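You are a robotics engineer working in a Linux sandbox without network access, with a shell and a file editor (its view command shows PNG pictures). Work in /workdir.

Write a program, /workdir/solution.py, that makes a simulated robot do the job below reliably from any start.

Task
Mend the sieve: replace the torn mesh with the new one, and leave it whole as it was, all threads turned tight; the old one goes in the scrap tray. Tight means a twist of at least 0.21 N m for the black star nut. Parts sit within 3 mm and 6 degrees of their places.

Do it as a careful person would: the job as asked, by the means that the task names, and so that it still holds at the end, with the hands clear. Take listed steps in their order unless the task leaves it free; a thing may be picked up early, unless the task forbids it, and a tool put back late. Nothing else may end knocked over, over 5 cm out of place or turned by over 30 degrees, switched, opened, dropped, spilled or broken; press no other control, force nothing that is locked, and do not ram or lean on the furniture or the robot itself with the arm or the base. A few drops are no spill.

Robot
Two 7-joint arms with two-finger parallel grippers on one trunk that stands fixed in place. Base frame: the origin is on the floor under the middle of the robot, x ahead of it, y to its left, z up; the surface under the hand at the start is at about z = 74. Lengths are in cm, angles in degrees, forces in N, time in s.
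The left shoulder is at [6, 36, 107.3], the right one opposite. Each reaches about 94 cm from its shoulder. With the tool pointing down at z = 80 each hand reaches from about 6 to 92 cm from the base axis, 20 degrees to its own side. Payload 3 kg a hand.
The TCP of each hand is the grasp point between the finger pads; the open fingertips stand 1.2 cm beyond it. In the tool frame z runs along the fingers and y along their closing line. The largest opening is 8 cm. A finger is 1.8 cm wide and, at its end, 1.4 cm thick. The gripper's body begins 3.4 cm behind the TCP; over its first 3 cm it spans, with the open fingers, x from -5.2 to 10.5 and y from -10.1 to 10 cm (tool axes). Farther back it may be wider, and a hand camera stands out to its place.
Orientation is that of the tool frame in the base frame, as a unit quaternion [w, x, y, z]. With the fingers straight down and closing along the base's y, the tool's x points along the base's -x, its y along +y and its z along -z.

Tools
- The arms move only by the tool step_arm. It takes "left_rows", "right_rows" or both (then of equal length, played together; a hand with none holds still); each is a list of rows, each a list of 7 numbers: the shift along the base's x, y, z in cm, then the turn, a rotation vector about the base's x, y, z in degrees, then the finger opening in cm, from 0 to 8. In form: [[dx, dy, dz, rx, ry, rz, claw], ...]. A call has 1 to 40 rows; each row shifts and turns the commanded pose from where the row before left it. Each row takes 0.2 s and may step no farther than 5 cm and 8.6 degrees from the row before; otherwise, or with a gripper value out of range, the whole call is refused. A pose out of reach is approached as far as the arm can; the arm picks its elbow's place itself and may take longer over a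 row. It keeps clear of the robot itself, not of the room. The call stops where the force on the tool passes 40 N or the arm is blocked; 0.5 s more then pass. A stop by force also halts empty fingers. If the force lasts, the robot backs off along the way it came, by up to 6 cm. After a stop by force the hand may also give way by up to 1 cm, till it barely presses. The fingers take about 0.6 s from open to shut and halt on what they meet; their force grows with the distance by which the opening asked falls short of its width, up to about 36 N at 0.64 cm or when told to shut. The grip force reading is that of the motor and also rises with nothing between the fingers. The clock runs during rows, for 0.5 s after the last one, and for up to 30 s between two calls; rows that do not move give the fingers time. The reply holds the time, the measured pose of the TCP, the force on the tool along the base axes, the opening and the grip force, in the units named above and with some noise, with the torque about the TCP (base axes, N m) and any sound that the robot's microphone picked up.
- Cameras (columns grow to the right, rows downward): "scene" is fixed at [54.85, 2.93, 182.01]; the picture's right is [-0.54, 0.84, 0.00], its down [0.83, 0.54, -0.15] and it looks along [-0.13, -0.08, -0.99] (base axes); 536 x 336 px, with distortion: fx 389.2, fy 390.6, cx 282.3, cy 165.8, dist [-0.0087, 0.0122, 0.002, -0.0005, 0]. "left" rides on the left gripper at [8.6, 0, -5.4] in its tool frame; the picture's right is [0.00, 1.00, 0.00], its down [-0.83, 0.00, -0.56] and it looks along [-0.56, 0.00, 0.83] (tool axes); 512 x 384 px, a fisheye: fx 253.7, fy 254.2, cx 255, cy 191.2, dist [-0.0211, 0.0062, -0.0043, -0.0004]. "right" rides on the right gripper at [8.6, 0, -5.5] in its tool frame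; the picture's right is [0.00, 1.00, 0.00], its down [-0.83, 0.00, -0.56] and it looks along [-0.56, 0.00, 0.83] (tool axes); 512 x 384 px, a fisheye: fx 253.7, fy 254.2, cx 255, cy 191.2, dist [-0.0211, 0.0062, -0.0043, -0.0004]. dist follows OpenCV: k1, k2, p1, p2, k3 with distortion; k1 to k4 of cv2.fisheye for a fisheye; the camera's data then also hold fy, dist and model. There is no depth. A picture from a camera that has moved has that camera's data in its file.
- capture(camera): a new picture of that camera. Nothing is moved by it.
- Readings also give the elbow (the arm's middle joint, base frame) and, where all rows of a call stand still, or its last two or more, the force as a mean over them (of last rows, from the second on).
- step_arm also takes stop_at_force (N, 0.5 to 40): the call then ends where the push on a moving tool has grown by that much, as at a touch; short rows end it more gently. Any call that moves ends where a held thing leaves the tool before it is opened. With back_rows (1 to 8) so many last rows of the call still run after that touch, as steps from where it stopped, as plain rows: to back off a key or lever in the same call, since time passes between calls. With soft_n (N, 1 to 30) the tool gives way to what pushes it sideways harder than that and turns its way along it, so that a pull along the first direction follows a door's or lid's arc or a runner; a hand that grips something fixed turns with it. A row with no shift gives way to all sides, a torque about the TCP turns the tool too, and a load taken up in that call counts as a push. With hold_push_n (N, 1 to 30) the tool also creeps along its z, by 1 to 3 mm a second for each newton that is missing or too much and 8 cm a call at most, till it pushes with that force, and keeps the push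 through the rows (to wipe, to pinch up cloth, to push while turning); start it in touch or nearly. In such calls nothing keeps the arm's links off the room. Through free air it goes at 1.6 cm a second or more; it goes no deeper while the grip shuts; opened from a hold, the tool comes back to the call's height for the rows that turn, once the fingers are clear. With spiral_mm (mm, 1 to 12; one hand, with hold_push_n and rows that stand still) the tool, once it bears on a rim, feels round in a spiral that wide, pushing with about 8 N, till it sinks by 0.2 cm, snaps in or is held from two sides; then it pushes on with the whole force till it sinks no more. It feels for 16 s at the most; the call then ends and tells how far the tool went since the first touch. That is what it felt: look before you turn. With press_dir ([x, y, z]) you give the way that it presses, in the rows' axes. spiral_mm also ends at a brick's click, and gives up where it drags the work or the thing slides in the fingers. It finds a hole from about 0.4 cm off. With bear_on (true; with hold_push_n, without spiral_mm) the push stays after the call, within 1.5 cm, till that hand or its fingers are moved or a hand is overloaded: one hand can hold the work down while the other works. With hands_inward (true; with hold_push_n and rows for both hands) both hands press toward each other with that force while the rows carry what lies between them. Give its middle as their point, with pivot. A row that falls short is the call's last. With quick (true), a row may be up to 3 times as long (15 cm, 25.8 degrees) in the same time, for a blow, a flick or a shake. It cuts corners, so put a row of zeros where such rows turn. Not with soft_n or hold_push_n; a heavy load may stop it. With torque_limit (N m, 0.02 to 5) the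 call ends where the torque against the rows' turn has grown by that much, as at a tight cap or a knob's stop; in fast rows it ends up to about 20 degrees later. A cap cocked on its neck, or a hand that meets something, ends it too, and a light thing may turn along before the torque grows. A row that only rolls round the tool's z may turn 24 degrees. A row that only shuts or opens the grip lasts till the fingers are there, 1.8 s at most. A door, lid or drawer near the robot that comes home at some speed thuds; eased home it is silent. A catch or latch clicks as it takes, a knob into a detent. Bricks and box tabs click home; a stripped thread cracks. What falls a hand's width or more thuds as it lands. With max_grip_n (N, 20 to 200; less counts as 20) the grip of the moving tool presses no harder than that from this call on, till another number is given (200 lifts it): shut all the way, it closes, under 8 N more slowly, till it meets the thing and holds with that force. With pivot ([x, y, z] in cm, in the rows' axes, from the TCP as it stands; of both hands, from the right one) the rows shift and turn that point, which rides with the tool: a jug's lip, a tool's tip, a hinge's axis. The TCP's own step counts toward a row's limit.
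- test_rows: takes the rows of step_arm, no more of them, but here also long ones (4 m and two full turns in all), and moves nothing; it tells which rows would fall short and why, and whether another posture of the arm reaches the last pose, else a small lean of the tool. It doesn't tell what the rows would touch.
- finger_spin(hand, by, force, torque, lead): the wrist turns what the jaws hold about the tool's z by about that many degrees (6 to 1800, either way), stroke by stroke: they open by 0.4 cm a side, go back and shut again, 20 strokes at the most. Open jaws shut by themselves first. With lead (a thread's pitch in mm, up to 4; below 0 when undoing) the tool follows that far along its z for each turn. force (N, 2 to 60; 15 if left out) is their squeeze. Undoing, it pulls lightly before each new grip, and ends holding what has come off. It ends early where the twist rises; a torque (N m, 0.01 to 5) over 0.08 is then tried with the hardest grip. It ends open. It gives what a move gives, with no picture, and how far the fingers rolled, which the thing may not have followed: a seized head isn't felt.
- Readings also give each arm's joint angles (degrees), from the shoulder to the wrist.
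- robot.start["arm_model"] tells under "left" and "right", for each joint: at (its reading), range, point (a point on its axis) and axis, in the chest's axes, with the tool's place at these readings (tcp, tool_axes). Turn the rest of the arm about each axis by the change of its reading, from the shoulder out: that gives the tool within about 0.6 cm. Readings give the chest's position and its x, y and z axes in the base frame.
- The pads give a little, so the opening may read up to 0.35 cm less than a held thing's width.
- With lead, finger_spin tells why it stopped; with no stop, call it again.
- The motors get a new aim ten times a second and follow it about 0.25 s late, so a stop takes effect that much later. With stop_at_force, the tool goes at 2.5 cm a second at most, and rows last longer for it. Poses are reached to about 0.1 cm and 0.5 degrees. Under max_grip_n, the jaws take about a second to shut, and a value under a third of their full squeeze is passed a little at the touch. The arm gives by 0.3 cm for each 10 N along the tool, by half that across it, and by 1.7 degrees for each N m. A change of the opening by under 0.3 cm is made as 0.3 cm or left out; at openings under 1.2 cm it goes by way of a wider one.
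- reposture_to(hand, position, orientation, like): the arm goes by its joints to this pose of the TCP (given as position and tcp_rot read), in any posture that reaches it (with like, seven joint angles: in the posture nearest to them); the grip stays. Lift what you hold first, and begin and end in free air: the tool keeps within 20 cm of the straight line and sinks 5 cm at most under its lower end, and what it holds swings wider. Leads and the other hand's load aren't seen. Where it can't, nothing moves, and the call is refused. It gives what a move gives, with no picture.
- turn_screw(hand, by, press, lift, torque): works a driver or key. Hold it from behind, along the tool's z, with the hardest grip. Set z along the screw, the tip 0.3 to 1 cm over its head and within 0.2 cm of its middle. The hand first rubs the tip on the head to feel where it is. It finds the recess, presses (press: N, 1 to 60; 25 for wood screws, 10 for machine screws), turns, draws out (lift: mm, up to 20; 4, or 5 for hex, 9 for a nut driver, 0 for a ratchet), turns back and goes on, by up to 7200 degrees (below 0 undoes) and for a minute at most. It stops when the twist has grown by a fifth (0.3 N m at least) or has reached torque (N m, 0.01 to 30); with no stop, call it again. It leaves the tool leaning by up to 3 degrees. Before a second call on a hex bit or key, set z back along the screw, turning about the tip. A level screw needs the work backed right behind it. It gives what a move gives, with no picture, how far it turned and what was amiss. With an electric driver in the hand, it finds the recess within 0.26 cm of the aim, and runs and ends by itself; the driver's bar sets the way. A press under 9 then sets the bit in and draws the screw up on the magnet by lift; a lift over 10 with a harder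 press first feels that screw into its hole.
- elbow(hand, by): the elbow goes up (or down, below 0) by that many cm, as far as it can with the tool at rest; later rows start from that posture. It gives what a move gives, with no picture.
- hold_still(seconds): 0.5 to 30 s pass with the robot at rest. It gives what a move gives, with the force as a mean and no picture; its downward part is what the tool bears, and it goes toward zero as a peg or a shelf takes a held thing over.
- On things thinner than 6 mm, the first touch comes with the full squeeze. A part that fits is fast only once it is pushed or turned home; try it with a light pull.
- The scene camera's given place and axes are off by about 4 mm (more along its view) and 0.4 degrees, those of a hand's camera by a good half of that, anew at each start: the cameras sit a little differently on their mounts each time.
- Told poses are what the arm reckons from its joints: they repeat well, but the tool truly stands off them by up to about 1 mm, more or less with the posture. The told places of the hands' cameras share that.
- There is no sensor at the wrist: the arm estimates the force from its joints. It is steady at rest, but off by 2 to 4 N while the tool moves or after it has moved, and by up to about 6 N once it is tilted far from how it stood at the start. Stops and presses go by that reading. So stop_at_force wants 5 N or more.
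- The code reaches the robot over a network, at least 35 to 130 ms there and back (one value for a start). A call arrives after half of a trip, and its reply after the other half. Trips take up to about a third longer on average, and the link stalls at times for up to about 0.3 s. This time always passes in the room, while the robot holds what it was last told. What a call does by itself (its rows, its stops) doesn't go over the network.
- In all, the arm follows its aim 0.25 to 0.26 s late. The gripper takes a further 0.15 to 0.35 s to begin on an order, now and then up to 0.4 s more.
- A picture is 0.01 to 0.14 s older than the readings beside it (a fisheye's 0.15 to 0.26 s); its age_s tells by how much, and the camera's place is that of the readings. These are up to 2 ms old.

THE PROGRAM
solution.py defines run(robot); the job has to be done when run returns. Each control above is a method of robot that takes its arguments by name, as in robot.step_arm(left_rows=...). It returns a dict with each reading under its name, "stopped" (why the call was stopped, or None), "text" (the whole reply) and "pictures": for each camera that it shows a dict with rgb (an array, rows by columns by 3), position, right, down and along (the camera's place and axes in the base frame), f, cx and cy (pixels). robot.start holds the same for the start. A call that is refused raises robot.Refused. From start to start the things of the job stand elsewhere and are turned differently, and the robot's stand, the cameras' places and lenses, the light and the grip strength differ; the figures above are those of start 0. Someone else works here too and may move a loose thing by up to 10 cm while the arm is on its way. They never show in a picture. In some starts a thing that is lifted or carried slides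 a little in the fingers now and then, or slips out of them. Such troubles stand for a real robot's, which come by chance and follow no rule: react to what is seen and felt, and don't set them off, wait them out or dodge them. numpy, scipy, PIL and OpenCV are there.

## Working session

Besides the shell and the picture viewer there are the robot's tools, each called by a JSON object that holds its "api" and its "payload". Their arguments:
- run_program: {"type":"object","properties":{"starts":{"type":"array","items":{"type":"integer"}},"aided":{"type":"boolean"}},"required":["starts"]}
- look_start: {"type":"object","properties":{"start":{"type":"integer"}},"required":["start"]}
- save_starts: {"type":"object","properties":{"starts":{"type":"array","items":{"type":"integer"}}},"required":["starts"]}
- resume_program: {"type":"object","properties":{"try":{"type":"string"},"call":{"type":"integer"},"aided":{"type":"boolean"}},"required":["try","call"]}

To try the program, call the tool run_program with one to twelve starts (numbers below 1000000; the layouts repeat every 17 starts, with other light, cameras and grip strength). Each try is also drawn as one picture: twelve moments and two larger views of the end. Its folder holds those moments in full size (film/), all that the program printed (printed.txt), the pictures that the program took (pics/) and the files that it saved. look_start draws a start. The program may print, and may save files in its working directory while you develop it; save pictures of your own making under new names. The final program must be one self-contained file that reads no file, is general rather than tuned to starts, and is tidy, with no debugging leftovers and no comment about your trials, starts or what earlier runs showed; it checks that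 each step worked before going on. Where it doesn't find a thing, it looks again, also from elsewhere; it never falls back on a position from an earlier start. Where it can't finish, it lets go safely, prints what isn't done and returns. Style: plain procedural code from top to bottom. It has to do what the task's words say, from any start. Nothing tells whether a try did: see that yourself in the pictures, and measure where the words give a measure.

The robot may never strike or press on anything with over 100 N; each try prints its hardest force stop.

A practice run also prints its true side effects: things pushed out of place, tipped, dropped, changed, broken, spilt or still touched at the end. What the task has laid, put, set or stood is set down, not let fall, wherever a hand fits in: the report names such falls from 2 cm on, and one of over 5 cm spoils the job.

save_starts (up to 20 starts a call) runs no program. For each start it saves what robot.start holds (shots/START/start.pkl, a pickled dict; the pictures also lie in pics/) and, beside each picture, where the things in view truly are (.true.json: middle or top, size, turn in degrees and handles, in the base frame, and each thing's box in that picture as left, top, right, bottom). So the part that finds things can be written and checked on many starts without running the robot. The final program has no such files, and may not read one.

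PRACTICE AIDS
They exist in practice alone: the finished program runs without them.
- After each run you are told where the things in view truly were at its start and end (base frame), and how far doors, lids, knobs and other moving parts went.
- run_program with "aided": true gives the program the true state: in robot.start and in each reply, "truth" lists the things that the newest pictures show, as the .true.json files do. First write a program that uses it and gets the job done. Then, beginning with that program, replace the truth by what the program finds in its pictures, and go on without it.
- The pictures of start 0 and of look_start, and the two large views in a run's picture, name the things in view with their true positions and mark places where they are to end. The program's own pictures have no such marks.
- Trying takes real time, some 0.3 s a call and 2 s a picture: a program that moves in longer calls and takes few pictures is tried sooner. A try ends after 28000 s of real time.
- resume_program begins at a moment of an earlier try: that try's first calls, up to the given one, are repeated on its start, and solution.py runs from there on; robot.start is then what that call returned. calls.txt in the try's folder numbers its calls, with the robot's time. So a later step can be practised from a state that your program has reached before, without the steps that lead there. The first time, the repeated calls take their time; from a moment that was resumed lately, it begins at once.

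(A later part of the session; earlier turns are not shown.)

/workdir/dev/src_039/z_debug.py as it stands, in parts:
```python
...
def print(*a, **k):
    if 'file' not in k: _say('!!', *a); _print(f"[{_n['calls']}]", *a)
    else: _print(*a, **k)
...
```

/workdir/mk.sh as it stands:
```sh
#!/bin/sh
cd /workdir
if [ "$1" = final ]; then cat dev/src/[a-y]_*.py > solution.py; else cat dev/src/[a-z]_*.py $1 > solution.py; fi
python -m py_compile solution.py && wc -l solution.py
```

View /workdir/runs/044_start1038/film.png

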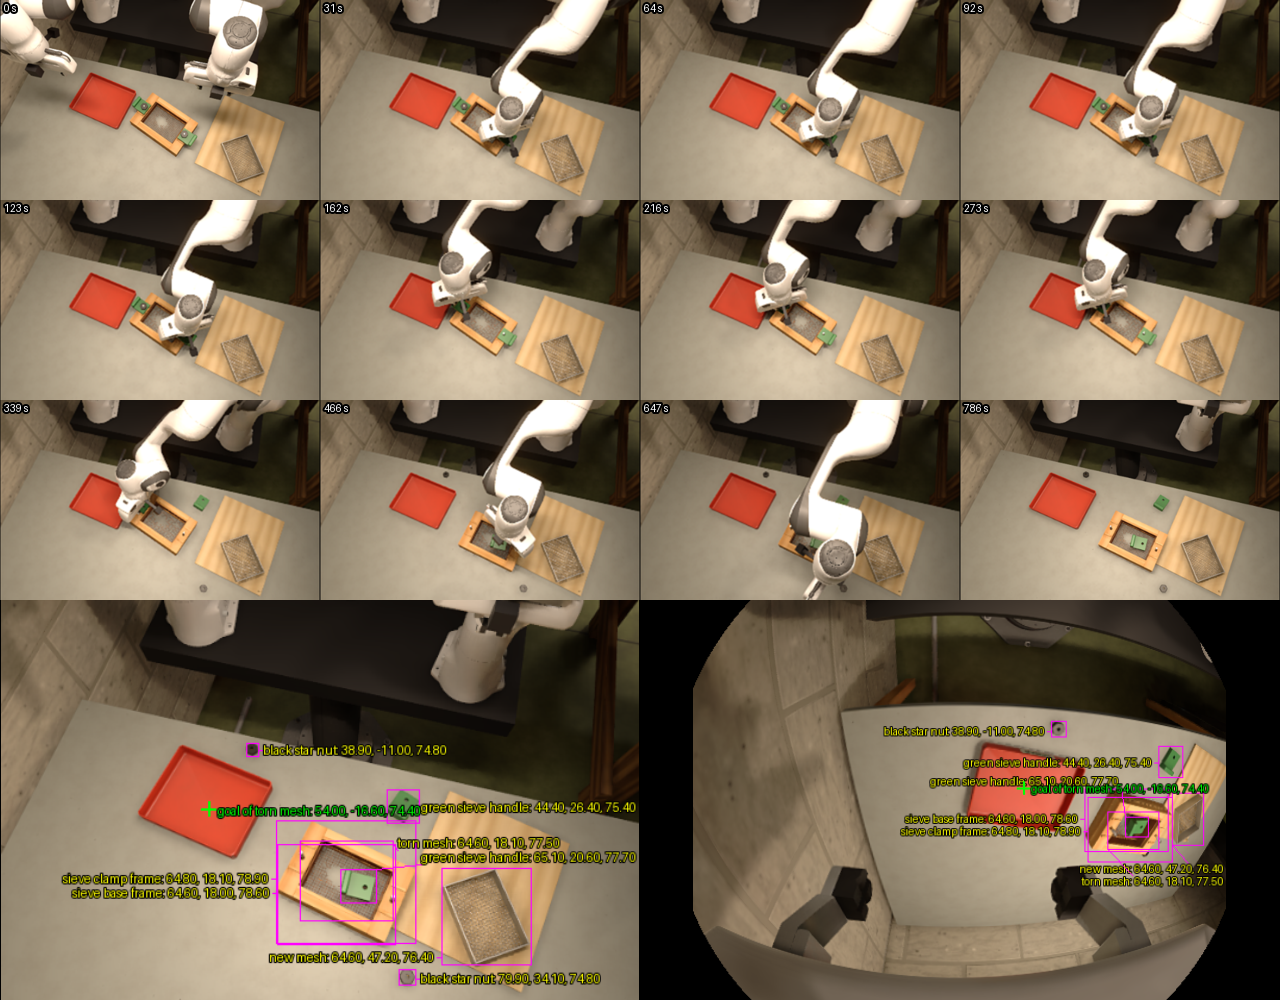

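```bash
cd /workdir; cp solution.py dev/final_044.py; cp -r dev/src dev/src_044; cat dev/src/d_world.py; tail -75 runs/044_start1038/calls.txt | awk '{printf "%s:%s%s ", $1,$2,substr($4,1,1)}'
```

```text
# ---------------------------------------------------------------- where things are

GOOD = 0.48     # the least score of a thing that is really there
SURE = 0.64     # under this score, a match may be only a part of the thing
LEANS = [lean for angle in (-30, -15, 15, 30) for lean in ((angle, 0), (0, angle))]     # of a part that has fallen


def frame_of(name):
    parent = carrier[name]
    return arms[parent]['at'] if parent in SIDE else where(parent) if parent else np.eye(4)


def where(name):
    return frame_of(name) @ things[name]


def hand_over(name, parent):
    """From now on the thing goes with parent."""
    T = where(name)
    carrier[name] = parent
    things[name] = inv(frame_of(name)) @ T


def others(*names):
    return [(SHAPES[KIND[name]], where(name)) for name in things if name not in names and name not in lost]


def model_of(name):
    """A thing's shape, and the others that may hide it. The base frame is seen with the parts that sit fast on it."""
    if name != BASE:
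        return SHAPES[KIND[name]], others(name)
    names = [part for part in (*(UNDER[nut] for nut in sorted(tight)), 'clamp frame') if carrier[part] == BASE]
    parts = [(SHAPES[KIND[part]], things[part]) for part in names]
    if 'clamp frame' in names:
        return joined([(SHAPES['base'], pose()), *parts]), others(BASE, *names)
    return SHAPES['base'], others(BASE)


def view_of(camera, picture):
    if camera == 'scene':
        return make_view(picture)
    arm = arms[camera]
    view = make_view(picture, arm['cast'])
    arm['at'] = view['T'] @ inv(arm['told mount'])
    view.update(side=camera, T=arm['at'] @ arm['mount'],
                blockers=[(gripper_shape(reading(camera, 'gripper_width')), arm['at'])])
    return view


def look(camera):
    time.sleep(0.4)     # a picture is older than its reading, so the arm has to stand still first
    return view_of(camera, link['robot'].capture(camera=camera)['pictures'][camera])


def spread_of(name, shift, height=0.05, tilt=0.05):
    """How far a thing may be off: shift sideways, with a turn to match its size, and in height and tilt."""
    turn = 20 if KIND[name] == 'nut' else shift * (15 if KIND[name] == 'handle' else 6)
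    return [shift, shift, height, tilt, tilt, min(turn, 20)]


def see(view, name, *spread):
    """Corrects a thing's pose from a picture. Returns whether the thing is there, and does not fit better nearby."""
    T = where(name)
    if name in (BASE, TRAY):
        T = pose(*T[:2, 3], TABLE, yaw_of(T))
    part, hiders = model_of(name)
    T, score = locate(view, part, T, spread_of(name, *spread), hiders)
    if KIND[name] == 'nut' and carrier[name] == BASE:
        score += 0.17       # its own shadow and the stud hide a part of its outline
    if GOOD <= score < SURE and carrier[name] is None:
        rival, better = search(view, name, T, 12)
        if better > score + 0.12 and apart(rival, T) > 0.5:
            return False
    if score >= GOOD:
        things[name] = inv(frame_of(name)) @ T
    return score >= GOOD


def must_see(view, name, *spread):
    if not see(view, name, *spread):
        lost.add(name)
        raise Mishap(f'the {name} is not where it was')


def see_load(view, name):
    """Corrects the pose of a held thing, which may have slid or turned in the fingers. Returns the score."""
    hand, (part, hiders) = arms[carrier[name]]['at'], model_of(name)
    pivot = pose(*inv(things[name])[:3, 3])
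    part, held = joined([(part, inv(pivot))]), where(name) @ pivot
    near, far = [0.12, 0.08, 0.08, 0.7, 0.7, 0.7], [0.5, 0.15, 0.5, 3, 7, 2]
    if KIND[name] == 'nut':
        near, far = [0.12, 0.12, 0.08, 0.7, 0.7, 20], [0.4, 0.4, 0.4, 5, 5, 20]
    T, score = fit(view, part, held, held, np.array(near), hiders)
    for spread in (near, far):
        slid, better = locate(view, part, held, spread, hiders)
        if better > score + 0.05:
            T, score = slid, better
    if score < GOOD - 0.05:
        raise Mishap(f'the {name} cannot be made out in the fingers')
    things[name] = inv(hand) @ T @ inv(pivot)
    return score


def within(points, lo, hi):
    return ((points[:, None] > lo) & (points[:, None] < hi)).all(2).any(1)


def possible(name, T):
    """Whether a part at T stays out of the table and out of the other things, and has something to rest on."""
    points, height = carry(T, SHAPES[KIND[name]]['rows'][:, :3]), lowest(KIND[name], T) - TABLE
    inside, near = (sum(within(carry(inv(P), points), part['lo'] - margin, part['hi'] + margin).sum()
                        for part, P in others(name)) for margin in (-0.5, 1.2))
    return height > -1.0 and inside < 0.02 * len(points) and (height < 2.0 or near > 0)


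def lying(kind, tilt, turn):
    """A nut or handle that is turned about its z and tipped toward -x, with its middle over the origin."""
    T = tipped(-tilt) @ pose(yaw=turn) @ inv(pose(*TOPPLING[kind][0]))
    return raised(T, -lowest(kind, T))


def best_fit(view, name, poses, spread):
    part, hiders = model_of(name)
    hiders = [] if name == BASE else hiders
    fits = [locate(view, part, T, spread, hiders) for T in poses]
    fits = [(T, score * colour_share(view, part, T, hiders)) for T, score in fits
            if name in (BASE, TRAY) or possible(name, T) and not taken(view, name, T)]
    return max(fits, key=score_of, default=(None, 0.0))


def score_of(found):
    return found[1]


def taken(view, name, T):
    """Whether the thing's twin is known to lie on the camera's line of sight to T."""
    part, eye = SHAPES[KIND[name]], view['T'][:3, 3]
    twins = [where(other) for other in things if other != name and KIND[other] == KIND[name] and other not in lost]
    ray, *rays = (carry(P, part['face']).mean(0) - eye for P in (T, *twins))
    return any(np.linalg.norm(np.cross(ray, other)) < 1.4 * part['hi'][:, 1].max() * np.linalg.norm(ray)
               for other in rays)


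def search_toppled(view, name, near, radius):
    """Tries each way that a nut or handle can topple, on the best patches of its colour. Returns pose and score."""
    kind, steps = KIND[name], np.arange(-radius, radius, 0.3)
    ground = carry(pose(*near[:2, 3]), lattice(steps, steps, TABLE + 0.3))
    for part, T in others(name):
        flat = carry(inv(T), ground)[:, :2]
        for lo, hi in zip(part['lo'], part['hi']):
            ground[:, 2] = np.maximum(ground[:, 2], (T[2, 3] + hi[2]) * within(flat, [lo[:2]], [hi[:2]]))
    middles = ground + 1.3 * Z
    uv = project(view, middles).reshape(len(steps), -1, 2)
    seen = in_picture(view, uv) & ~hidden(view, middles, others(name)).reshape(len(steps), -1)
    patch, size = seen * likeness(view, uv, SHAPES[kind]['colour']) ** 2, SHAPES[kind]['hi'][:, 1].max() / 0.5
    patch = cv2.GaussianBlur(patch, (0, 0), size) - cv2.GaussianBlur(patch, (0, 0), 3 * size)
    peaks = np.flatnonzero((patch >= cv2.dilate(patch, np.ones((7, 7)))) & (patch > max(0.1, 0.5 * patch.max())))
    peaks = [i for i in peaks[np.argsort(-patch.ravel()[peaks])] if not taken(view, name, pose(*ground[i]))][:4]
    ways = [(90, turn) for turn in range(0, SHAPES[kind]['period'], 90)] + [(TOPPLING[kind][1], 0)]
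    poses = [pose(*ground[i], yaw) @ lying(kind, *way) for i in peaks for way in ways for yaw in range(0, 360, 30)]
    return best_fit(view, name, poses, [0.6, 0.6, 0.6, 9, 9, 15])


def search(view, name, near, radius, leans=((0, 0),)):
    """The likeliest pose in a picture of a thing that may be anywhere within radius of a pose, and its score."""
    flat = name in (BASE, TRAY)
    levels = (0.0,) if flat else (0.6, 2.2, 3.8) if KIND[name] == 'mesh' else (0.4, 2.2, 3.8, 6.0, 8.0)
    grounds = [nudged(pose(*near[:2, 3], TABLE + level, yaw_of(near)), [0, 0, 0, *lean, 0])
               for level in levels for lean in leans]
    found = [c for ground in grounds for c in candidates(view, model_of(name)[0], ground, radius)]
    found = [T for _, T in sorted(found, key=lambda c: -c[0]) if not taken(view, name, T)]
    return best_fit(view, name, found[:4 if flat else 8 + 2 * len(leans)],
                    spread_of(name, 0.5, *((0.3, 0.4) if flat else (0.7, 5))))


def middles_of(views, name, eye):
    """Where the middle of a small part may be, which a camera at eye saw at about its pose.

    A handle is where all the views show its green. A nut is too shiny for that, but it is on the line of sight.
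    """
    (part, hiders), steps = model_of(name), np.arange(-6, 6, 0.4)
    seen = carry(where(name), TOPPLING[KIND[name]][0])
    if KIND[name] == 'nut':
        return [seen + farther * (seen - eye) / np.linalg.norm(seen - eye) for farther in (-1.5, 0, 1.5, 3)]
    points = np.stack(np.meshgrid(steps, steps, steps), -1).reshape(-1, 3) + (*seen[:2], TABLE + 6)
    shares = [likeness(view, project(view, points), part['colour']) * ~hidden(view, points, hiders) for view in views]
    return [points[gaussian_filter(np.min(shares, 0).reshape((len(steps),) * 3), 3.5, mode='constant').argmax()]]


def see_both_ways(views, name, eye):
    """Makes out a nut or handle that lies any way up. From one side alone, it may look like its mirror image."""
    (part, hiders), (centre, upside_down) = model_of(name), TOPPLING[KIND[name]]
    ways = [(tilt, turn) for tilt in (35, 65, 90, 125) for turn in range(0, part['period'], 90)]
    poses = [pose(*middle, yaw) @ tipped(-tilt) @ pose(yaw=turn) @ inv(pose(*centre))
             for middle in middles_of(views, name, eye)
             for tilt, turn in [(0, 0), *ways, (upside_down, 0)] for yaw in range(0, 360, 30)]
    spread = np.array([0.6, 0.6, 0.6, 12, 12, 12])
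    ranked = [sorted((locate(view, part, T, spread, hiders) for T in poses), key=score_of) for view in views]
    found = []
    for T in [where(name), *(T for fits in ranked for T, _ in fits[-8:])]:
        scores = []
        for share in (1, 0.4, 0.15):
            for view in views:
                T, score = locate(view, part, T, share * spread, hiders)
                scores.append(score)
        colour = max(colour_share(view, part, T, hiders) for view in views)
        found.append((T, min(scores[-len(views):]) * colour * (possible(name, T) and not taken(views[0], name, T))))
    things[name], score = max(found, key=score_of)
    return score >= GOOD


def viewpoint(side, T, angle, height):
    """A pose within reach from which the hand's camera looks at T, with this wrist angle."""
    view = with_wrist(side, pose(*T[:2, 3], height), angle) @ pose(-2.5)
    out = view[:3, 3] - shoulder(side)[:3, 3]
    view[:2, 3] -= out[:2] * max(0.0, 1 - (REACH - 5) / np.linalg.norm(out[:2]))
    view[0, 3], view[1, 3] = max(view[0, 3], 35), np.clip(view[1, 3], -30, 55)
    return view


def nearest_hand(T):
    busy = [side for side in SIDE if load_of(side)]
    return busy[0] if busy else 'left' if apart(shoulder('left'), T) < REACH + 5 else 'right'


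def confirm(side, name, eye):
    """Checks a find from close by. If it holds, the things that it may lie against are looked at afresh, too."""
    small, angle, views = KIND[name] in TOPPLING, wrist(side, arms[side]['aim']), []
    for turn in (45, 135) if small else (60,):
        travel(side, viewpoint(side, where(name), angle - math.copysign(turn, angle), SAFE + (0 if small else 4)))
        views.append(look(side))
    spread = (0.7, 0.05, 0.05) if name in (BASE, TRAY) else (0.7, 0.6, 4)
    if see_both_ways(views, name, eye) if small else see(views[0], name, *spread):
        lost.discard(name)
        for neighbour in sorted({BASE, TRAY} - lost):
            if 0 < apart(where(neighbour), where(name)) < 22:
                see(views[-1], neighbour, 0.7)


def find(name):
    """Searches for a thing round its last place, from more and more sides, and checks each find from close by."""
    last = where(name)
    side = nearest_hand(last)
    ready(side)
    start = float(np.clip(wrist(side, arms[side]['aim']), -130, 130))
    places = [(0, 0, start, 93), (0, 0, wrap(start + 150) * 0.7, 97), None]
    places += [(x, y, angle, 102) for x, y, angle in ((-12, 0, -120), (0, 20, 0), (12, 0, 120), (0, -20, 0))]
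    for place in places:
        if place:
            travel(side, viewpoint(side, pose(*place[:2]) @ last, *place[2:]))
            view = look(side)
        else:
            rest(side)
            view = look('scene')
        radius = 16 if place is places[0] else 35
        found = [search(view, name, last, radius)]
        if found[0][1] < SURE + 0.1 and name not in (BASE, TRAY):
            found.append(search(view, name, last, 8, LEANS))
        if KIND[name] in TOPPLING:
            found.append(search_toppled(view, name, last, radius))
        T, score = max(found, key=score_of)
        if score < GOOD - 0.06 * (KIND[name] == 'handle'):      # its green gives a handle away, however it lies
            continue
        if SHAPES[KIND[name]]['period'] == 180 and abs(wrap(yaw_of(T) - yaw_of(last))) > 90:
            T = T @ pose(yaw=180)
        things[name], carrier[name] = T, None
        confirm(side, name, view['T'][:3, 3])
        if name not in lost:
            return
    raise GiveUp(f'the {name} cannot be found')


def calibrate(side):
    """Works out where the camera really sits on the hand, from views of the sieve all round. Returns the views."""
    arm, views, seen = arms[side], [], []
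    for angle in (115, 0, -115):
        travel(side, viewpoint(side, where(BASE), angle * SIDE[side], 96), 8.0)
        views.append(look(side))
        must_see(views[-1], BASE, 0.8, 0.5, 0.6)
        seen.append((arm['at'], inv(views[-1]['T']) @ where(BASE)))
    start = where(BASE)

    def misses(x):
        base = pose(x[6], x[7], TABLE, x[8])
        gaps = [gap(base, hand @ nudged(arm['told mount'], x[:6]) @ T) for hand, T in seen]
        return np.r_[(np.array(gaps) / [0.04, 0.04, 0.04, 0.3, 0.3, 0.1]).ravel(), x[:6] / 0.3]

    result = least_squares(misses, np.r_[np.zeros(6), start[:2, 3], yaw_of(start)])
    if abs(result.fun).max() > 5:
        raise Mishap('the views of the sieve disagree')
    arm.update(mount=nudged(arm['told mount'], result.x[:6]), ready=True)
    things[BASE] = pose(*result.x[6:8], TABLE, result.x[8])
    for view, (hand, _) in zip(views, seen):
        view['T'] = hand @ arm['mount']
    return views


def ready(side):
    if not arms[side]['ready'] and BASE not in lost:
        calibrate(side)


191:337.4s 192:339.1s 193:339.9s 194:341.0s 195:344.3s 196:345.5s 197:346.2s 198:347.2s 199:348.0s 200:348.4c 201:369.1s 202:369.9s 203:370.3c 204:373.1s 205:373.9s 206:374.3c 207:405.5s 208:406.3s 209:406.7c 210:429.4s 211:430.1s 212:430.6c 213:433.4s 214:434.1s 215:434.6c 216:465.6s 217:468.5r 218:469.3s 219:469.7c 220:481.4r 221:482.1s 222:483.1s 223:483.6c 224:486.4s 225:487.1s 226:487.6c 227:519.1s 228:519.9s 229:520.4c 230:548.4s 231:549.2s 232:549.7c 233:552.5s 234:553.2s 235:553.7c 236:585.7s 237:586.5s 238:586.9c 239:610.2s 240:611.0s 241:611.5c 242:614.3s 243:615.0s 244:615.5c 245:647.0s 246:647.8s 247:648.3c 248:679.4s 249:680.2s 250:680.6c 251:683.4s 252:684.2s 253:684.7c 254:716.2s 255:717.0s 256:717.5c 257:745.7s 258:746.4s 259:746.9c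 260:749.9s 261:750.7s 262:751.1c 263:782.1s 264:785.0r 265:785.8s 
```

```bash
cd /workdir; sed -n 183,200p runs/044_start1038/calls.txt; cat > solution.py <<'E'
def run(robot):
    print(robot.start['text'])
    for c in ('left','scene','right'):
        robot.capture(camera=c)
E
```

```text
183 327.8 s step_arm
184 328.3 s capture
185 329.4 s step_arm
186 332.6 s step_arm
187 333.4 s step_arm
188 333.8 s capture
189 335.2 s step_arm
190 335.6 s capture
191 337.4 s step_arm
192 339.1 s step_arm
193 339.9 s step_arm
194 341.0 s step_arm
195 344.3 s step_arm
196 345.5 s step_arm
197 346.2 s step_arm
198 347.2 s step_arm
199 348.0 s step_arm
200 348.4 s capture
```

{"api": "resume_program", "payload": {"try": "044_start1038", "call": 194}}

```text
start 1038: the program ran to its end; ended at 341 s after 3 calls; force stops 0; side effects: sieve handle1 is still touched; picture: runs/045_start1038/film.png
truly, at the start (base frame, cm): sieve base frame middle [58.6, 12.6, 78.6], turned -112.0 degrees; new mesh middle [64.6, 47.1, 76.4], turned -148.0 degrees; sieve clamp frame middle [58.6, 12.6, 78.9], turned -112.0 degrees; green sieve handle middle [62.9, 23.5, 81.3], turned 68.0 degrees; green sieve handle middle [54.2, 1.7, 81.3], turned -112.0 degrees; black star nut middle [62.3, 22.0, 82.1], turned -112.0 degrees; black star nut middle [54.8, 3.2, 82.1], turned -112.0 degrees; torn mesh middle [58.6, 12.6, 77.5], turned -112.0 degrees; scrap tray top [54.0, -16.6, 74.4], turned -100.0 degrees; scrap tray middle [54.0, -16.6, 75.7], turned -100.0 degrees; mesh board middle [57.7, 46.4, 75.1], turned -103.0 degrees
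truly, at the end (base frame, cm): sieve base frame middle [58.3, 12.3, 78.6], turned -111.0 degrees; new mesh middle [64.6, 47.1, 76.4], turned -148.0 degrees; sieve clamp frame middle [58.3, 12.3, 78.9], turned -111.0 degrees; green sieve handle middle [44.4, 26.4, 75.4], turned -21.0 degrees; green sieve handle middle [54.0, 0.9, 83.7], turned -112.0 degrees; black star nut middle [38.9, -11.0, 74.8], turned 170.0 degrees; black star nut middle [79.9, 34.1, 74.8], turned -168.0 degrees; torn mesh middle [58.3, 12.4, 77.5], turned -111.0 degrees; scrap tray top [54.0, -16.6, 74.4], turned -100.0 degrees; scrap tray middle [54.0, -16.6, 75.7], turned -100.0 degrees
t: 341.0
left_position: [54.57, 2.52, 86.34]
left_tcp_rot: [0.001, 0.826, 0.564, 0.003]
left_force: [0.3, -1.1, -1.9]
left_wrist_torque: [0.01, -0.02, -0.12]
left_gripper_width: 4.86
left_grip_force: 38.7
left_joint angles: [8.5, 26.9, 26.4, 118.4, -19.3, 38.4, -63.8]
left_elbow: [26.13, 29.3, 132.11]
right_position: [31.03, -31.98, 119.99]
right_tcp_rot: [0.0, -0.001, 1.0, 0.003]
right_force: [1.7, 0.7, 1.1]
right_wrist_torque: [-0.13, 0.04, -0.07]
right_gripper_width: 7.99
right_grip_force: 0.0
right_joint angles: [8.5, -56.3, 0.2, 145.2, 0.5, 91.1, 8.5]
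right_elbow: [-15.49, -39.22, 131.7]
left joints allow a turn about the tool's z of: [170.0, -230.0]
chest position: [0.01, -0.0, 107.31]
chest axes: [[1.0, 0.0, -0.0001], [0.0, 1.0, 0.0], [0.0001, 0.0, 1.0]]
```

{"api": "resume_program", "payload": {"try": "044_start1038", "call": 195}}

```text
start 1038: the program ran to its end; ended at 345 s after 3 calls; force stops 0; side effects: none; picture: runs/046_start1038/film.png
truly, at the start (base frame, cm): sieve base frame middle [58.6, 12.6, 78.6], turned -112.0 degrees; new mesh middle [64.6, 47.1, 76.4], turned -148.0 degrees; sieve clamp frame middle [58.6, 12.6, 78.9], turned -112.0 degrees; green sieve handle middle [62.9, 23.5, 81.3], turned 68.0 degrees; green sieve handle middle [54.2, 1.7, 81.3], turned -112.0 degrees; black star nut middle [62.3, 22.0, 82.1], turned -112.0 degrees; black star nut middle [54.8, 3.2, 82.1], turned -112.0 degrees; torn mesh middle [58.6, 12.6, 77.5], turned -112.0 degrees; scrap tray top [54.0, -16.6, 74.4], turned -100.0 degrees; scrap tray middle [54.0, -16.6, 75.7], turned -100.0 degrees; mesh board middle [57.7, 46.4, 75.1], turned -103.0 degrees
truly, at the end (base frame, cm): sieve base frame middle [64.6, 18.0, 78.6], turned -102.0 degrees; new mesh middle [64.6, 47.2, 76.4], turned -148.0 degrees; sieve clamp frame middle [64.8, 18.1, 78.9], turned -102.0 degrees; green sieve handle middle [44.4, 26.4, 75.4], turned -21.0 degrees; green sieve handle middle [65.1, 20.6, 77.7], turned -91.0 degrees; black star nut middle [38.9, -11.0, 74.8], turned 170.0 degrees; black star nut middle [79.9, 34.1, 74.8], turned -168.0 degrees; torn mesh middle [64.6, 18.1, 77.5], turned -102.0 degrees; scrap tray top [54.0, -16.6, 74.4], turned -100.0 degrees; mesh board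 middle [57.7, 46.5, 75.1], turned -103.0 degrees
t: 344.3
left_position: [70.99, 26.91, 86.38]
left_tcp_rot: [0.004, 0.005, 1.0, -0.001]
left_force: [0.4, -1.4, 0.6]
left_wrist_torque: [-0.24, -0.05, -0.02]
left_gripper_width: 0.94
left_grip_force: 0.1
left_joint angles: [6.5, 33.4, 1.6, 103.1, -1.2, 43.2, 8.1]
left_elbow: [30.13, 33.0, 129.21]
right_position: [31.02, -31.99, 119.99]
right_tcp_rot: [0.0, -0.001, 1.0, 0.003]
right_force: [0.6, 0.6, 0.5]
right_wrist_torque: [-0.12, -0.01, 0.05]
right_gripper_width: 7.99
right_grip_force: 0.0
right_joint angles: [8.5, -56.3, 0.2, 145.2, 0.5, 91.0, 8.5]
right_elbow: [-15.49, -39.22, 131.7]
left joints allow a turn about the tool's z of: [240.0, -140.0]
chest position: [-0.0, -0.01, 107.31]
chest axes: [[1.0, 0.0001, 0.0], [-0.0001, 1.0, 0.0001], [0.0, -0.0001, 1.0]]
stopped in row 14 (left hand): the held thing left the tool; the commanded pose is now the measured one
```

```bash
cd /workdir; ./mk.sh final; ls runs/045*/pics runs/046*/pics
```

```text
1664 solution.py
runs/045_start1038/pics:
230_left.json
230_left.png
231_scene.json
231_scene.png
232_right.json
232_right.png

runs/046_start1038/pics:
232_left.json
232_left.png
233_scene.json
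233_scene.png
234_right.json
234_right.png
```

```bash
cd /workdir; ls runs/044_start1038/pics | grep png | tail -32 | tr '\n' ' '; python - <<'E'
import cv2,numpy as np,glob
fs=sorted(glob.glob('runs/044_start1038/pics/*left.png'))
a=[f for f in fs if 222<=int(f.split('/')[-1][:3])<=229][-1]
ims=[cv2.imread(f) for f in (a,'runs/045_start1038/pics/230_left.png','runs/045_start1038/pics/232_right.png')]
s=cv2.imread('runs/045_start1038/pics/231_scene.png'); s=cv2.resize(s[100:292,150:406],(512,384),interpolation=cv2.INTER_CUBIC)
cv2.imwrite('view/a.png',cv2.resize(np.vstack([np.hstack(ims[:2]),np.hstack([ims[2],s])]),None,fx=1.4,fy=1.4,interpolation=cv2.INTER_CUBIC)); print(a)
E
```

```text
175_left.png 180_left.png 184_left.png 189_left.png 194_left.png 202_left.png 204_left.png 212_left.png 217_left.png 221_left.png 223_left.png 234_left.png 238_left.png 241_left.png 245_left.png 249_left.png 252_left.png 257_scene.png 261_left.png 264_left.png 268_left.png 272_left.png 275_left.png 279_left.png 282_left.png 285_left.png 289_left.png 292_left.png 296_left.png 299_left.png 303_left.png 306_left.png runs/044_start1038/pics/223_left.png
```

View /workdir/view/a.png

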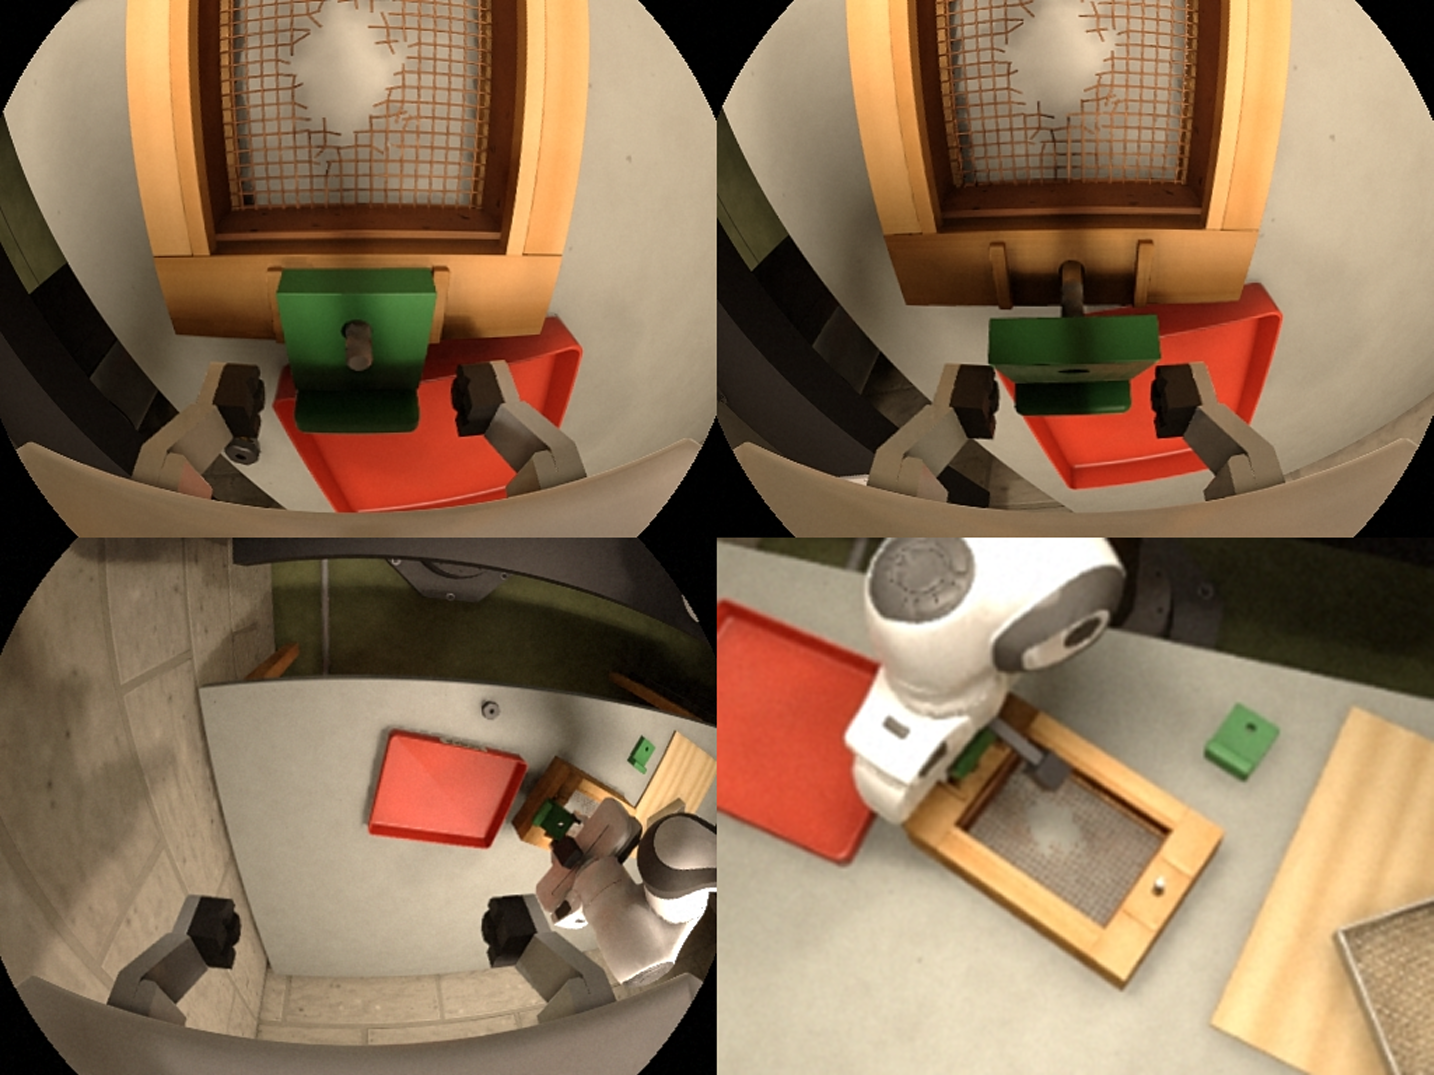

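```bash
cd /workdir; python - <<'E'
import re,glob
for d in sorted(glob.glob('runs/0[23]*')):
    try: L=open(d+'/log.txt').read().replace('np.float64','').split('\n')
    except OSError: continue
    if d[5:8] in('037','038','035','034','033'): continue
    step=''; first={}
    for l in L:
        if 'STEP' in l: step=l.split('STEP ')[1]; first={}
        if 'slipped' in l and '!!' in l: print(d[5:],step,'SLIP',l[:12])
        m=re.match(r'\[(\d+)\|\d+s\]\s+load (.*?) \[(.*?)\] \((\S+) (\S+) (\S+) y(\S+) t(\S+)\)',l)
        if m:
            z,t=float(m[6]),float(m[8]); k=m[2].split()[-1]; z0=dict(nut=-1.55,handle=-1.9,frame=-2.6,mesh=-3.0)[k]
            if (abs(z-z0)>0.45 or t>(10 if k=='handle' else 5)) and m[2] not in first: first[m[2]]=1; print(d[5:],step,l[:130])
E
sed -n 1,400p dev/src/b_vision.py | grep -n "def \|spread" | head -50
```

```text
020_start10 take_off first nut SLIP [89|159s] !!
020_start5 scrap torn mesh [219|359s]   load torn mesh [0.43, 0.85] (-0.85 5.79 -3.98 y-179.7 t4.8) err [ 0.03 -0.03  0.06] y0.4 truetilt 5
020_start5 put_on clamp frame SLIP [257|400s] !
020_start6 put_on second nut [442|682s]   load second nut [0.91, 0.92] (-0.37 0.03 -1.68 y149.7 t15.9) err [0.07 0.06 0.08] y-1.0 truetilt 0
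023_start2  [15|389s]   load first nut [0.66, 0.63] (-0.57 0.01 -1.61 y-5.9 t34.8) err [-0.07 -0.09  0.04] y10.0 truetilt 90
023_start2  [47|442s]   load first handle [0.94, 0.94] (-1.82 0.01 -0.54 y-0.2 t35.7) err [-0.29 -0.04  0.01] y154.5 truetilt 91
023_start2  [70|477s]   load second handle [0.91, 0.93] (-1.72 0.02 -0.60 y-0.1 t35.2) err [-0.22  0.17  0.03] y-167.6 truetilt 90
024_start2  [15|510s]   load first nut [0.48, 0.53] (-0.94 0.07 -0.82 y-24.1 t88.7) err [-0.13  0.13  0.23] y5.3 truetilt 90
024_start2  [55|567s]   load second nut [0.66, 0.7] (-0.80 0.07 -1.32 y1.1 t32.3) err [-0.29 -0.09  0.35] y25.7 truetilt 90
024_start2 upright second handle [124|696s]   load second handle [0.88, 0.89] (0.73 0.08 0.73 y-179.9 t89.5) err [ 0.08 -0.03  0.03] y159.0 truetilt 90
025_start0 put_on new mesh SLIP [260|416s] !
025_start0 put_on first handle SLIP [326|498s] !
025_start0 put_on second nut SLIP [530|757s] !
025_start10 take_off first handle SLIP [201|341s] !
025_start10 take_off second handle SLIP [237|389s] !
025_start12 put_on first nut SLIP [341|510s] !
025_start12 put_on second nut SLIP [499|706s] !
025_start13 unscrew first nut SLIP [75|143s] !!
025_start15 unscrew first nut SLIP [102|188s] !
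025_start15 unscrew second nut SLIP [254|469s] !
025_start4 take_off first handle SLIP [199|347s] !
025_start4 take_off second handle SLIP [234|397s] !
025_start4 put_on second handle SLIP [384|584s] !
025_start4 put_on first nut SLIP [422|638s] !
025_start6 take_off first handle SLIP [189|333s] !
025_start6 put_on first nut SLIP [367|556s] !
025_start7 unscrew first nut SLIP [75|139s] !!
025_start7 unscrew second nut SLIP [257|447s] !
029_start10 unscrew second nut SLIP [182|315s] !
029_start10 put_on first handle SLIP [342|504s] !
029_start10 put_on second handle SLIP [378|552s] !
029_start13 unscrew first nut SLIP [76|146s] !!
029_start13 put_on first handle SLIP [331|530s] !
029_start13 put_on first nut SLIP [393|620s] !
029_start14 take_off clamp frame [201|346s]   load clamp frame [0.57, 0.93] (0.03 6.69 -3.31 y179.9 t1.5) err [0.04 0.01 0.05] y-0.1 truetilt 1
029_start14 scrap torn mesh [232|390s]   load torn mesh [0.38, 0.76] (-0.73 -5.57 -4.20 y-0.1 t5.1) err [-0.12  0.04  0.13] y-0.7 truetilt 5
029_start14 put_on first handle SLIP [301|479s] !
029_start14 put_on first nut SLIP [361|562s] !
029_start14 put_on first nut [380|587s]   load first nut [0.43, 0.55] (-1.12 0.07 -0.92 y157.2 t89.2) err [0.04 0.11 0.21] y7.7 truetilt 90
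029_start14 put_on second nut SLIP [585|852s] !
029_start14 put_on second nut [631|956s]   load second nut [0.63, 0.85] (0.90 0.12 -1.47 y-7.7 t56.6) err [-0.22 -0.06 -0.05] y0.8 truetilt 1
029_start15 unscrew first nut SLIP [103|191s] !
029_start15 put_on second handle SLIP [345|543s] !
029_start15 put_on second nut SLIP [535|794s] !
029_start16 unscrew first nut SLIP [79|148s] !!
029_start16 put_on first handle SLIP [327|499s] !
029_start3 unscrew first nut SLIP [94|175s] !!
029_start3 scrap torn mesh [268|442s]   load torn mesh [0.6, 0.78] (-0.93 5.82 -3.48 y180.0 t2.5) err [0.05 0.08 0.03] y-0.3 truetilt 3
029_start3 put_on clamp frame SLIP [306|486s] !
029_start3 put_on clamp frame [325|509s]   load clamp frame [0.89, 0.89] (-1.09 -6.69 -2.55 y179.8 t22.2) err [0.04 0.01 0.02] y-0.6 truetilt 0
029_start3 put_on first handle SLIP [367|562s] !
029_start7 unscrew second nut SLIP [140|264s] !
029_start7 put_on first handle SLIP [343|543s] !
029_start7 put_on second handle SLIP [388|616s] !
029_start7 put_on first nut SLIP [428|679s] !
029_start7 put_on second nut SLIP [622|951s] !
029_start9 unscrew first nut SLIP [89|172s] !!
029_start9 put_on first handle SLIP [362|589s] !
029_start9 put_on second handle SLIP [402|647s] !
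029_start9 put_on second handle [421|689s]   load second handle [0.31, 0.81] (-1.71 0.04 -1.67 y176.7 t164.2) err [0.12 0.03 0.01] y177.3 truetilt 165
030_start13 put_on first nut [18|647s]   load first nut [0.66, 0.71] (0.01 0.06 -0.06 y39.3 t178.7) err [0.12 0.19 0.19] y10.3 truetilt 180
031_start13 put_on first nut [18|653s]   load first nut [0.51, 0.6] (0.52 0.06 -0.23 y90.6 t148.8) err [0.01 0.03 0.09] y2.6 truetilt 95
032_start9 put_on second handle [17|683s]   load second handle [0.31, 0.92] (-1.76 0.06 -1.42 y-179.3 t164.8) err [ 0.02  0.13 -0.01] y-178.4 truetilt 165
036_start0 take_off first handle SLIP [190|330s] !
036_start0 take_off first handle [209|360s]   load first handle [0.8, 0.8] (0.71 1.59 -1.31 y-90.3 t59.5) err [ 0.06 -0.03 -0.04] y0.1 truetilt 29
036_start0 take_off second handle SLIP [232|394s] !
036_start0 take_off second handle SLIP [254|445s] !
036_start0 take_off second handle [285|506s]   load second handle [0.17, 0.54] (0.67 -0.03 -4.64 y-0.1 t91.0) err [0.87 0.94 0.5 ] y179.8 truetilt 105
036_start0 put_on second handle SLIP [409|659s] !
036_start0 put_on second handle [428|698s]   load second handle [0.87, 0.88] (-0.76 -1.61 -1.42 y89.8 t59.9) err [0.12 0.07 0.06] y0.7 truetilt 30
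036_start1 take_off first handle SLIP [185|312s] !
036_start1 take_off first handle [204|338s]   load first handle [0.9, 0.9] (-1.75 -0.02 -0.45 y-179.8 t164.2) err [-0.03 -0.04  0.06] y-179.8 truetilt 165
036_start1 take_off second handle SLIP [227|377s] !
036_start1 take_off second handle [387|780s]   load second handle [0.39, 0.39] (-3.94 0.02 -2.85 y-0.0 t13.6) err [-0.26  0.02  0.65] y-0.2 truetilt 164
036_start10 take_off first handle SLIP [198|331s] !
036_start10 take_off first handle [217|359s]   load first handle [0.84, 0.88] (1.53 -1.57 -1.41 y90.1 t0.5) err [ 0.14 -0.11  0.05] y0.1 truetilt 0
036_start10 take_off second handle SLIP [235|380s] !
036_start10 scrap torn mesh SLIP [269|423s] !
036_start10 scrap torn mesh [299|459s]   load torn mesh [0.23, 0.66] (-1.30 5.83 -2.80 y-180.0 t12.7) err [-0.04 -0.26  0.03] y0.4 truetilt 11
036_start10 scrap torn mesh SLIP [349|525s] !
036_start11 take_off first handle SLIP [187|329s] !
036_start11 take_off first handle [206|363s]   load first handle [0.88, 0.88] (0.89 0.02 0.76 y-179.9 t89.1) err [ 0.07 -0.08  0.  ] y-57.2 truetilt 90
036_start11 take_off second handle SLIP [237|426s] !
036_start11 take_off second handle [256|459s]   load second handle [0.86, 0.87] (0.58 0.01 -0.60 y-173.1 t175.6) err [ 0.08 -0.09 -0.03] y-179.5 truetilt 165
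036_start11 put_on first handle SLIP [391|644s] !
036_start11 put_on second handle SLIP [431|698s] !
036_start11 put_on second handle [472|766s]   load second handle [0.69, 0.84] (-0.63 -0.18 -0.58 y73.8 t175.2) err [ 0.06 -0.    0.03] y-158.6 truetilt 164
036_start2 take_off first handle SLIP [186|326s] !
036_start2 take_off first handle [215|368s]   load first handle [0.87, 0.88] (1.49 1.67 -2.25 y-90.3 t11.2) err [-0.07  0.05  0.04] y0.0 truetilt 0
036_start2 take_off second handle SLIP [233|391s] !
036_start2 take_off second handle [252|422s]   load second handle [0.9, 0.91] (-0.02 -1.52 -2.95 y90.2 t67.3) err [ 0.05 -0.03 -0.02] y-0.0 truetilt 90
036_start2 put_on second handle [395|603s]   load second handle [0.9, 0.9] (-0.80 -1.53 -1.35 y89.6 t59.8) err [0.01 0.01 0.05] y0.1 truetilt 30
036_start3 take_off first handle SLIP [178|319s] !
036_start3 take_off first handle [209|366s]   load first handle [0.81, 0.83] (-1.43 -1.56 -2.24 y90.3 t14.5) err [-0.02  0.09  0.  ] y0.5 truetilt 0
036_start3 take_off second handle SLIP [239|408s] !
036_start3 take_off second handle [266|452s]   load second handle [0.99, 1.0] (3.85 -0.02 -2.77 y179.8 t12.0) err [0.09 0.11 0.07] y-0.0 truetilt 0
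036_start8 take_off first handle SLIP [180|314s] !
036_start8 take_off first handle [227|377s]   load first handle [0.78, 0.8] (1.46 1.69 -2.58 y-90.0 t12.0) err [0.03 0.07 0.02] y-0.6 truetilt 0
036_start8 take_off second handle SLIP [245|399s] !
036_start8 take_off second handle [283|473s]   load second handle [0.84, 0.85] (0.71 -1.55 -2.85 y90.3 t89.8) err [-0.11  0.02 -0.01] y-0.5 truetilt 91
036_start8 put_on second handle [419|663s]   load second handle [0.75, 0.79] (-0.76 1.66 -1.28 y-89.7 t59.8) err [-0.04 -0.01  0.02] y-0.3 truetilt 30
036_start9 take_off first handle SLIP [176|326s] !
036_start9 take_off second handle SLIP [196|356s] !
036_start9 take_off second handle [228|418s]   load second handle [0.9, 0.91] (1.74 0.12 -0.45 y1.1 t163.9) err [ 0.05  0.15 -0.02] y-179.0 truetilt 164
036_start9 take_off clamp frame [254|457s]   load clamp frame [0.53, 0.93] (-0.03 6.71 -3.33 y180.0 t1.3) err [0.03 0.09 0.06] y-0.3 truetilt 2
036_start9 put_on new mesh [290|502s]   load new mesh [0.62, 0.7] (-0.96 5.80 -3.56 y-179.8 t2.5) err [ 0.04 -0.   -0.02] y0.0 truetilt 2
036_start9 put_on second handle [377|612s]   load second handle [0.88, 0.9] (1.79 0.11 -0.49 y1.1 t164.3) err [0.07 0.11 0.03] y-178.2 truetilt 165
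039_start1012 put_on clamp frame [269|433s]   load clamp frame [0.59, 0.92] (-0.00 6.63 -3.54 y-180.0 t2.4) 
039_start1013 put_on first handle SLIP [304|455s] !
039_start1015 take_off clamp frame SLIP [225|384s] !
039_start1016 put_on new mesh [252|424s]   load new mesh [0.53, 0.76] (-0.96 -5.74 -3.59 y179.9 t3.0) 
039_start1016 put_on second nut [540|782s]   load second nut [0.85, 0.88] (-0.21 0.04 -2.22 y-149.4 t11.9) 
039_start1017 take_off clamp frame [201|343s]   load clamp frame [0.63, 0.93] (0.03 6.66 -3.35 y180.0 t1.8) 
039_start1021 scrap torn mesh [233|397s]   load torn mesh [0.47, 0.86] (-0.82 5.70 -3.98 y-179.9 t4.3) 
039_start1021 put_on new mesh [262|435s]   load new mesh [0.69, 0.82] (-0.86 -5.79 -3.55 y180.0 t2.6) 
039_start1023 scrap torn mesh [247|426s]   load torn mesh [0.64, 0.78] (-0.88 5.84 -3.53 y179.9 t2.4) 
3:def make_view(picture, cast=None):
26:def project(view, points):
43:def in_picture(view, uv, margin=4):
53:def hidden(view, points, others):
66:def sample(image, uv):
72:def likeness(view, uv, colour):
77:def outline(view, part, T, others):
93:def profiles(view, T, points, along, reach):
113:def slopes(view, T, points, uv, normal):
119:def guesses(view, part, T, spread, others):
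126:    J = (slopes(view, T, points, *profiles(view, T, points, along, 0)[:2]) * spread).T
148:    return [nudged(T, step * spread) for step in best[:3]]
151:def fit(view, part, T, expected, spread, others):
164:            step -= np.linalg.solve(J.T @ (J * weight[:, None]) + np.diag(spread ** -2.0),
165:                                    J.T @ (weight * miss) + (strayed + step) / spread ** 2)
170:def locate(view, part, expected, spread, others=()):
171:    """The pose of a shape that stands within about spread of where it is expected, and a score from 0 to 1."""
172:    spread = np.array(spread, float)
173:    fits = [fit(view, part, T, expected, spread, others) for T in guesses(view, part, expected, spread, others)]
177:def colour_share(view, part, T, others):
193:def candidates(view, part, ground, radius):
```

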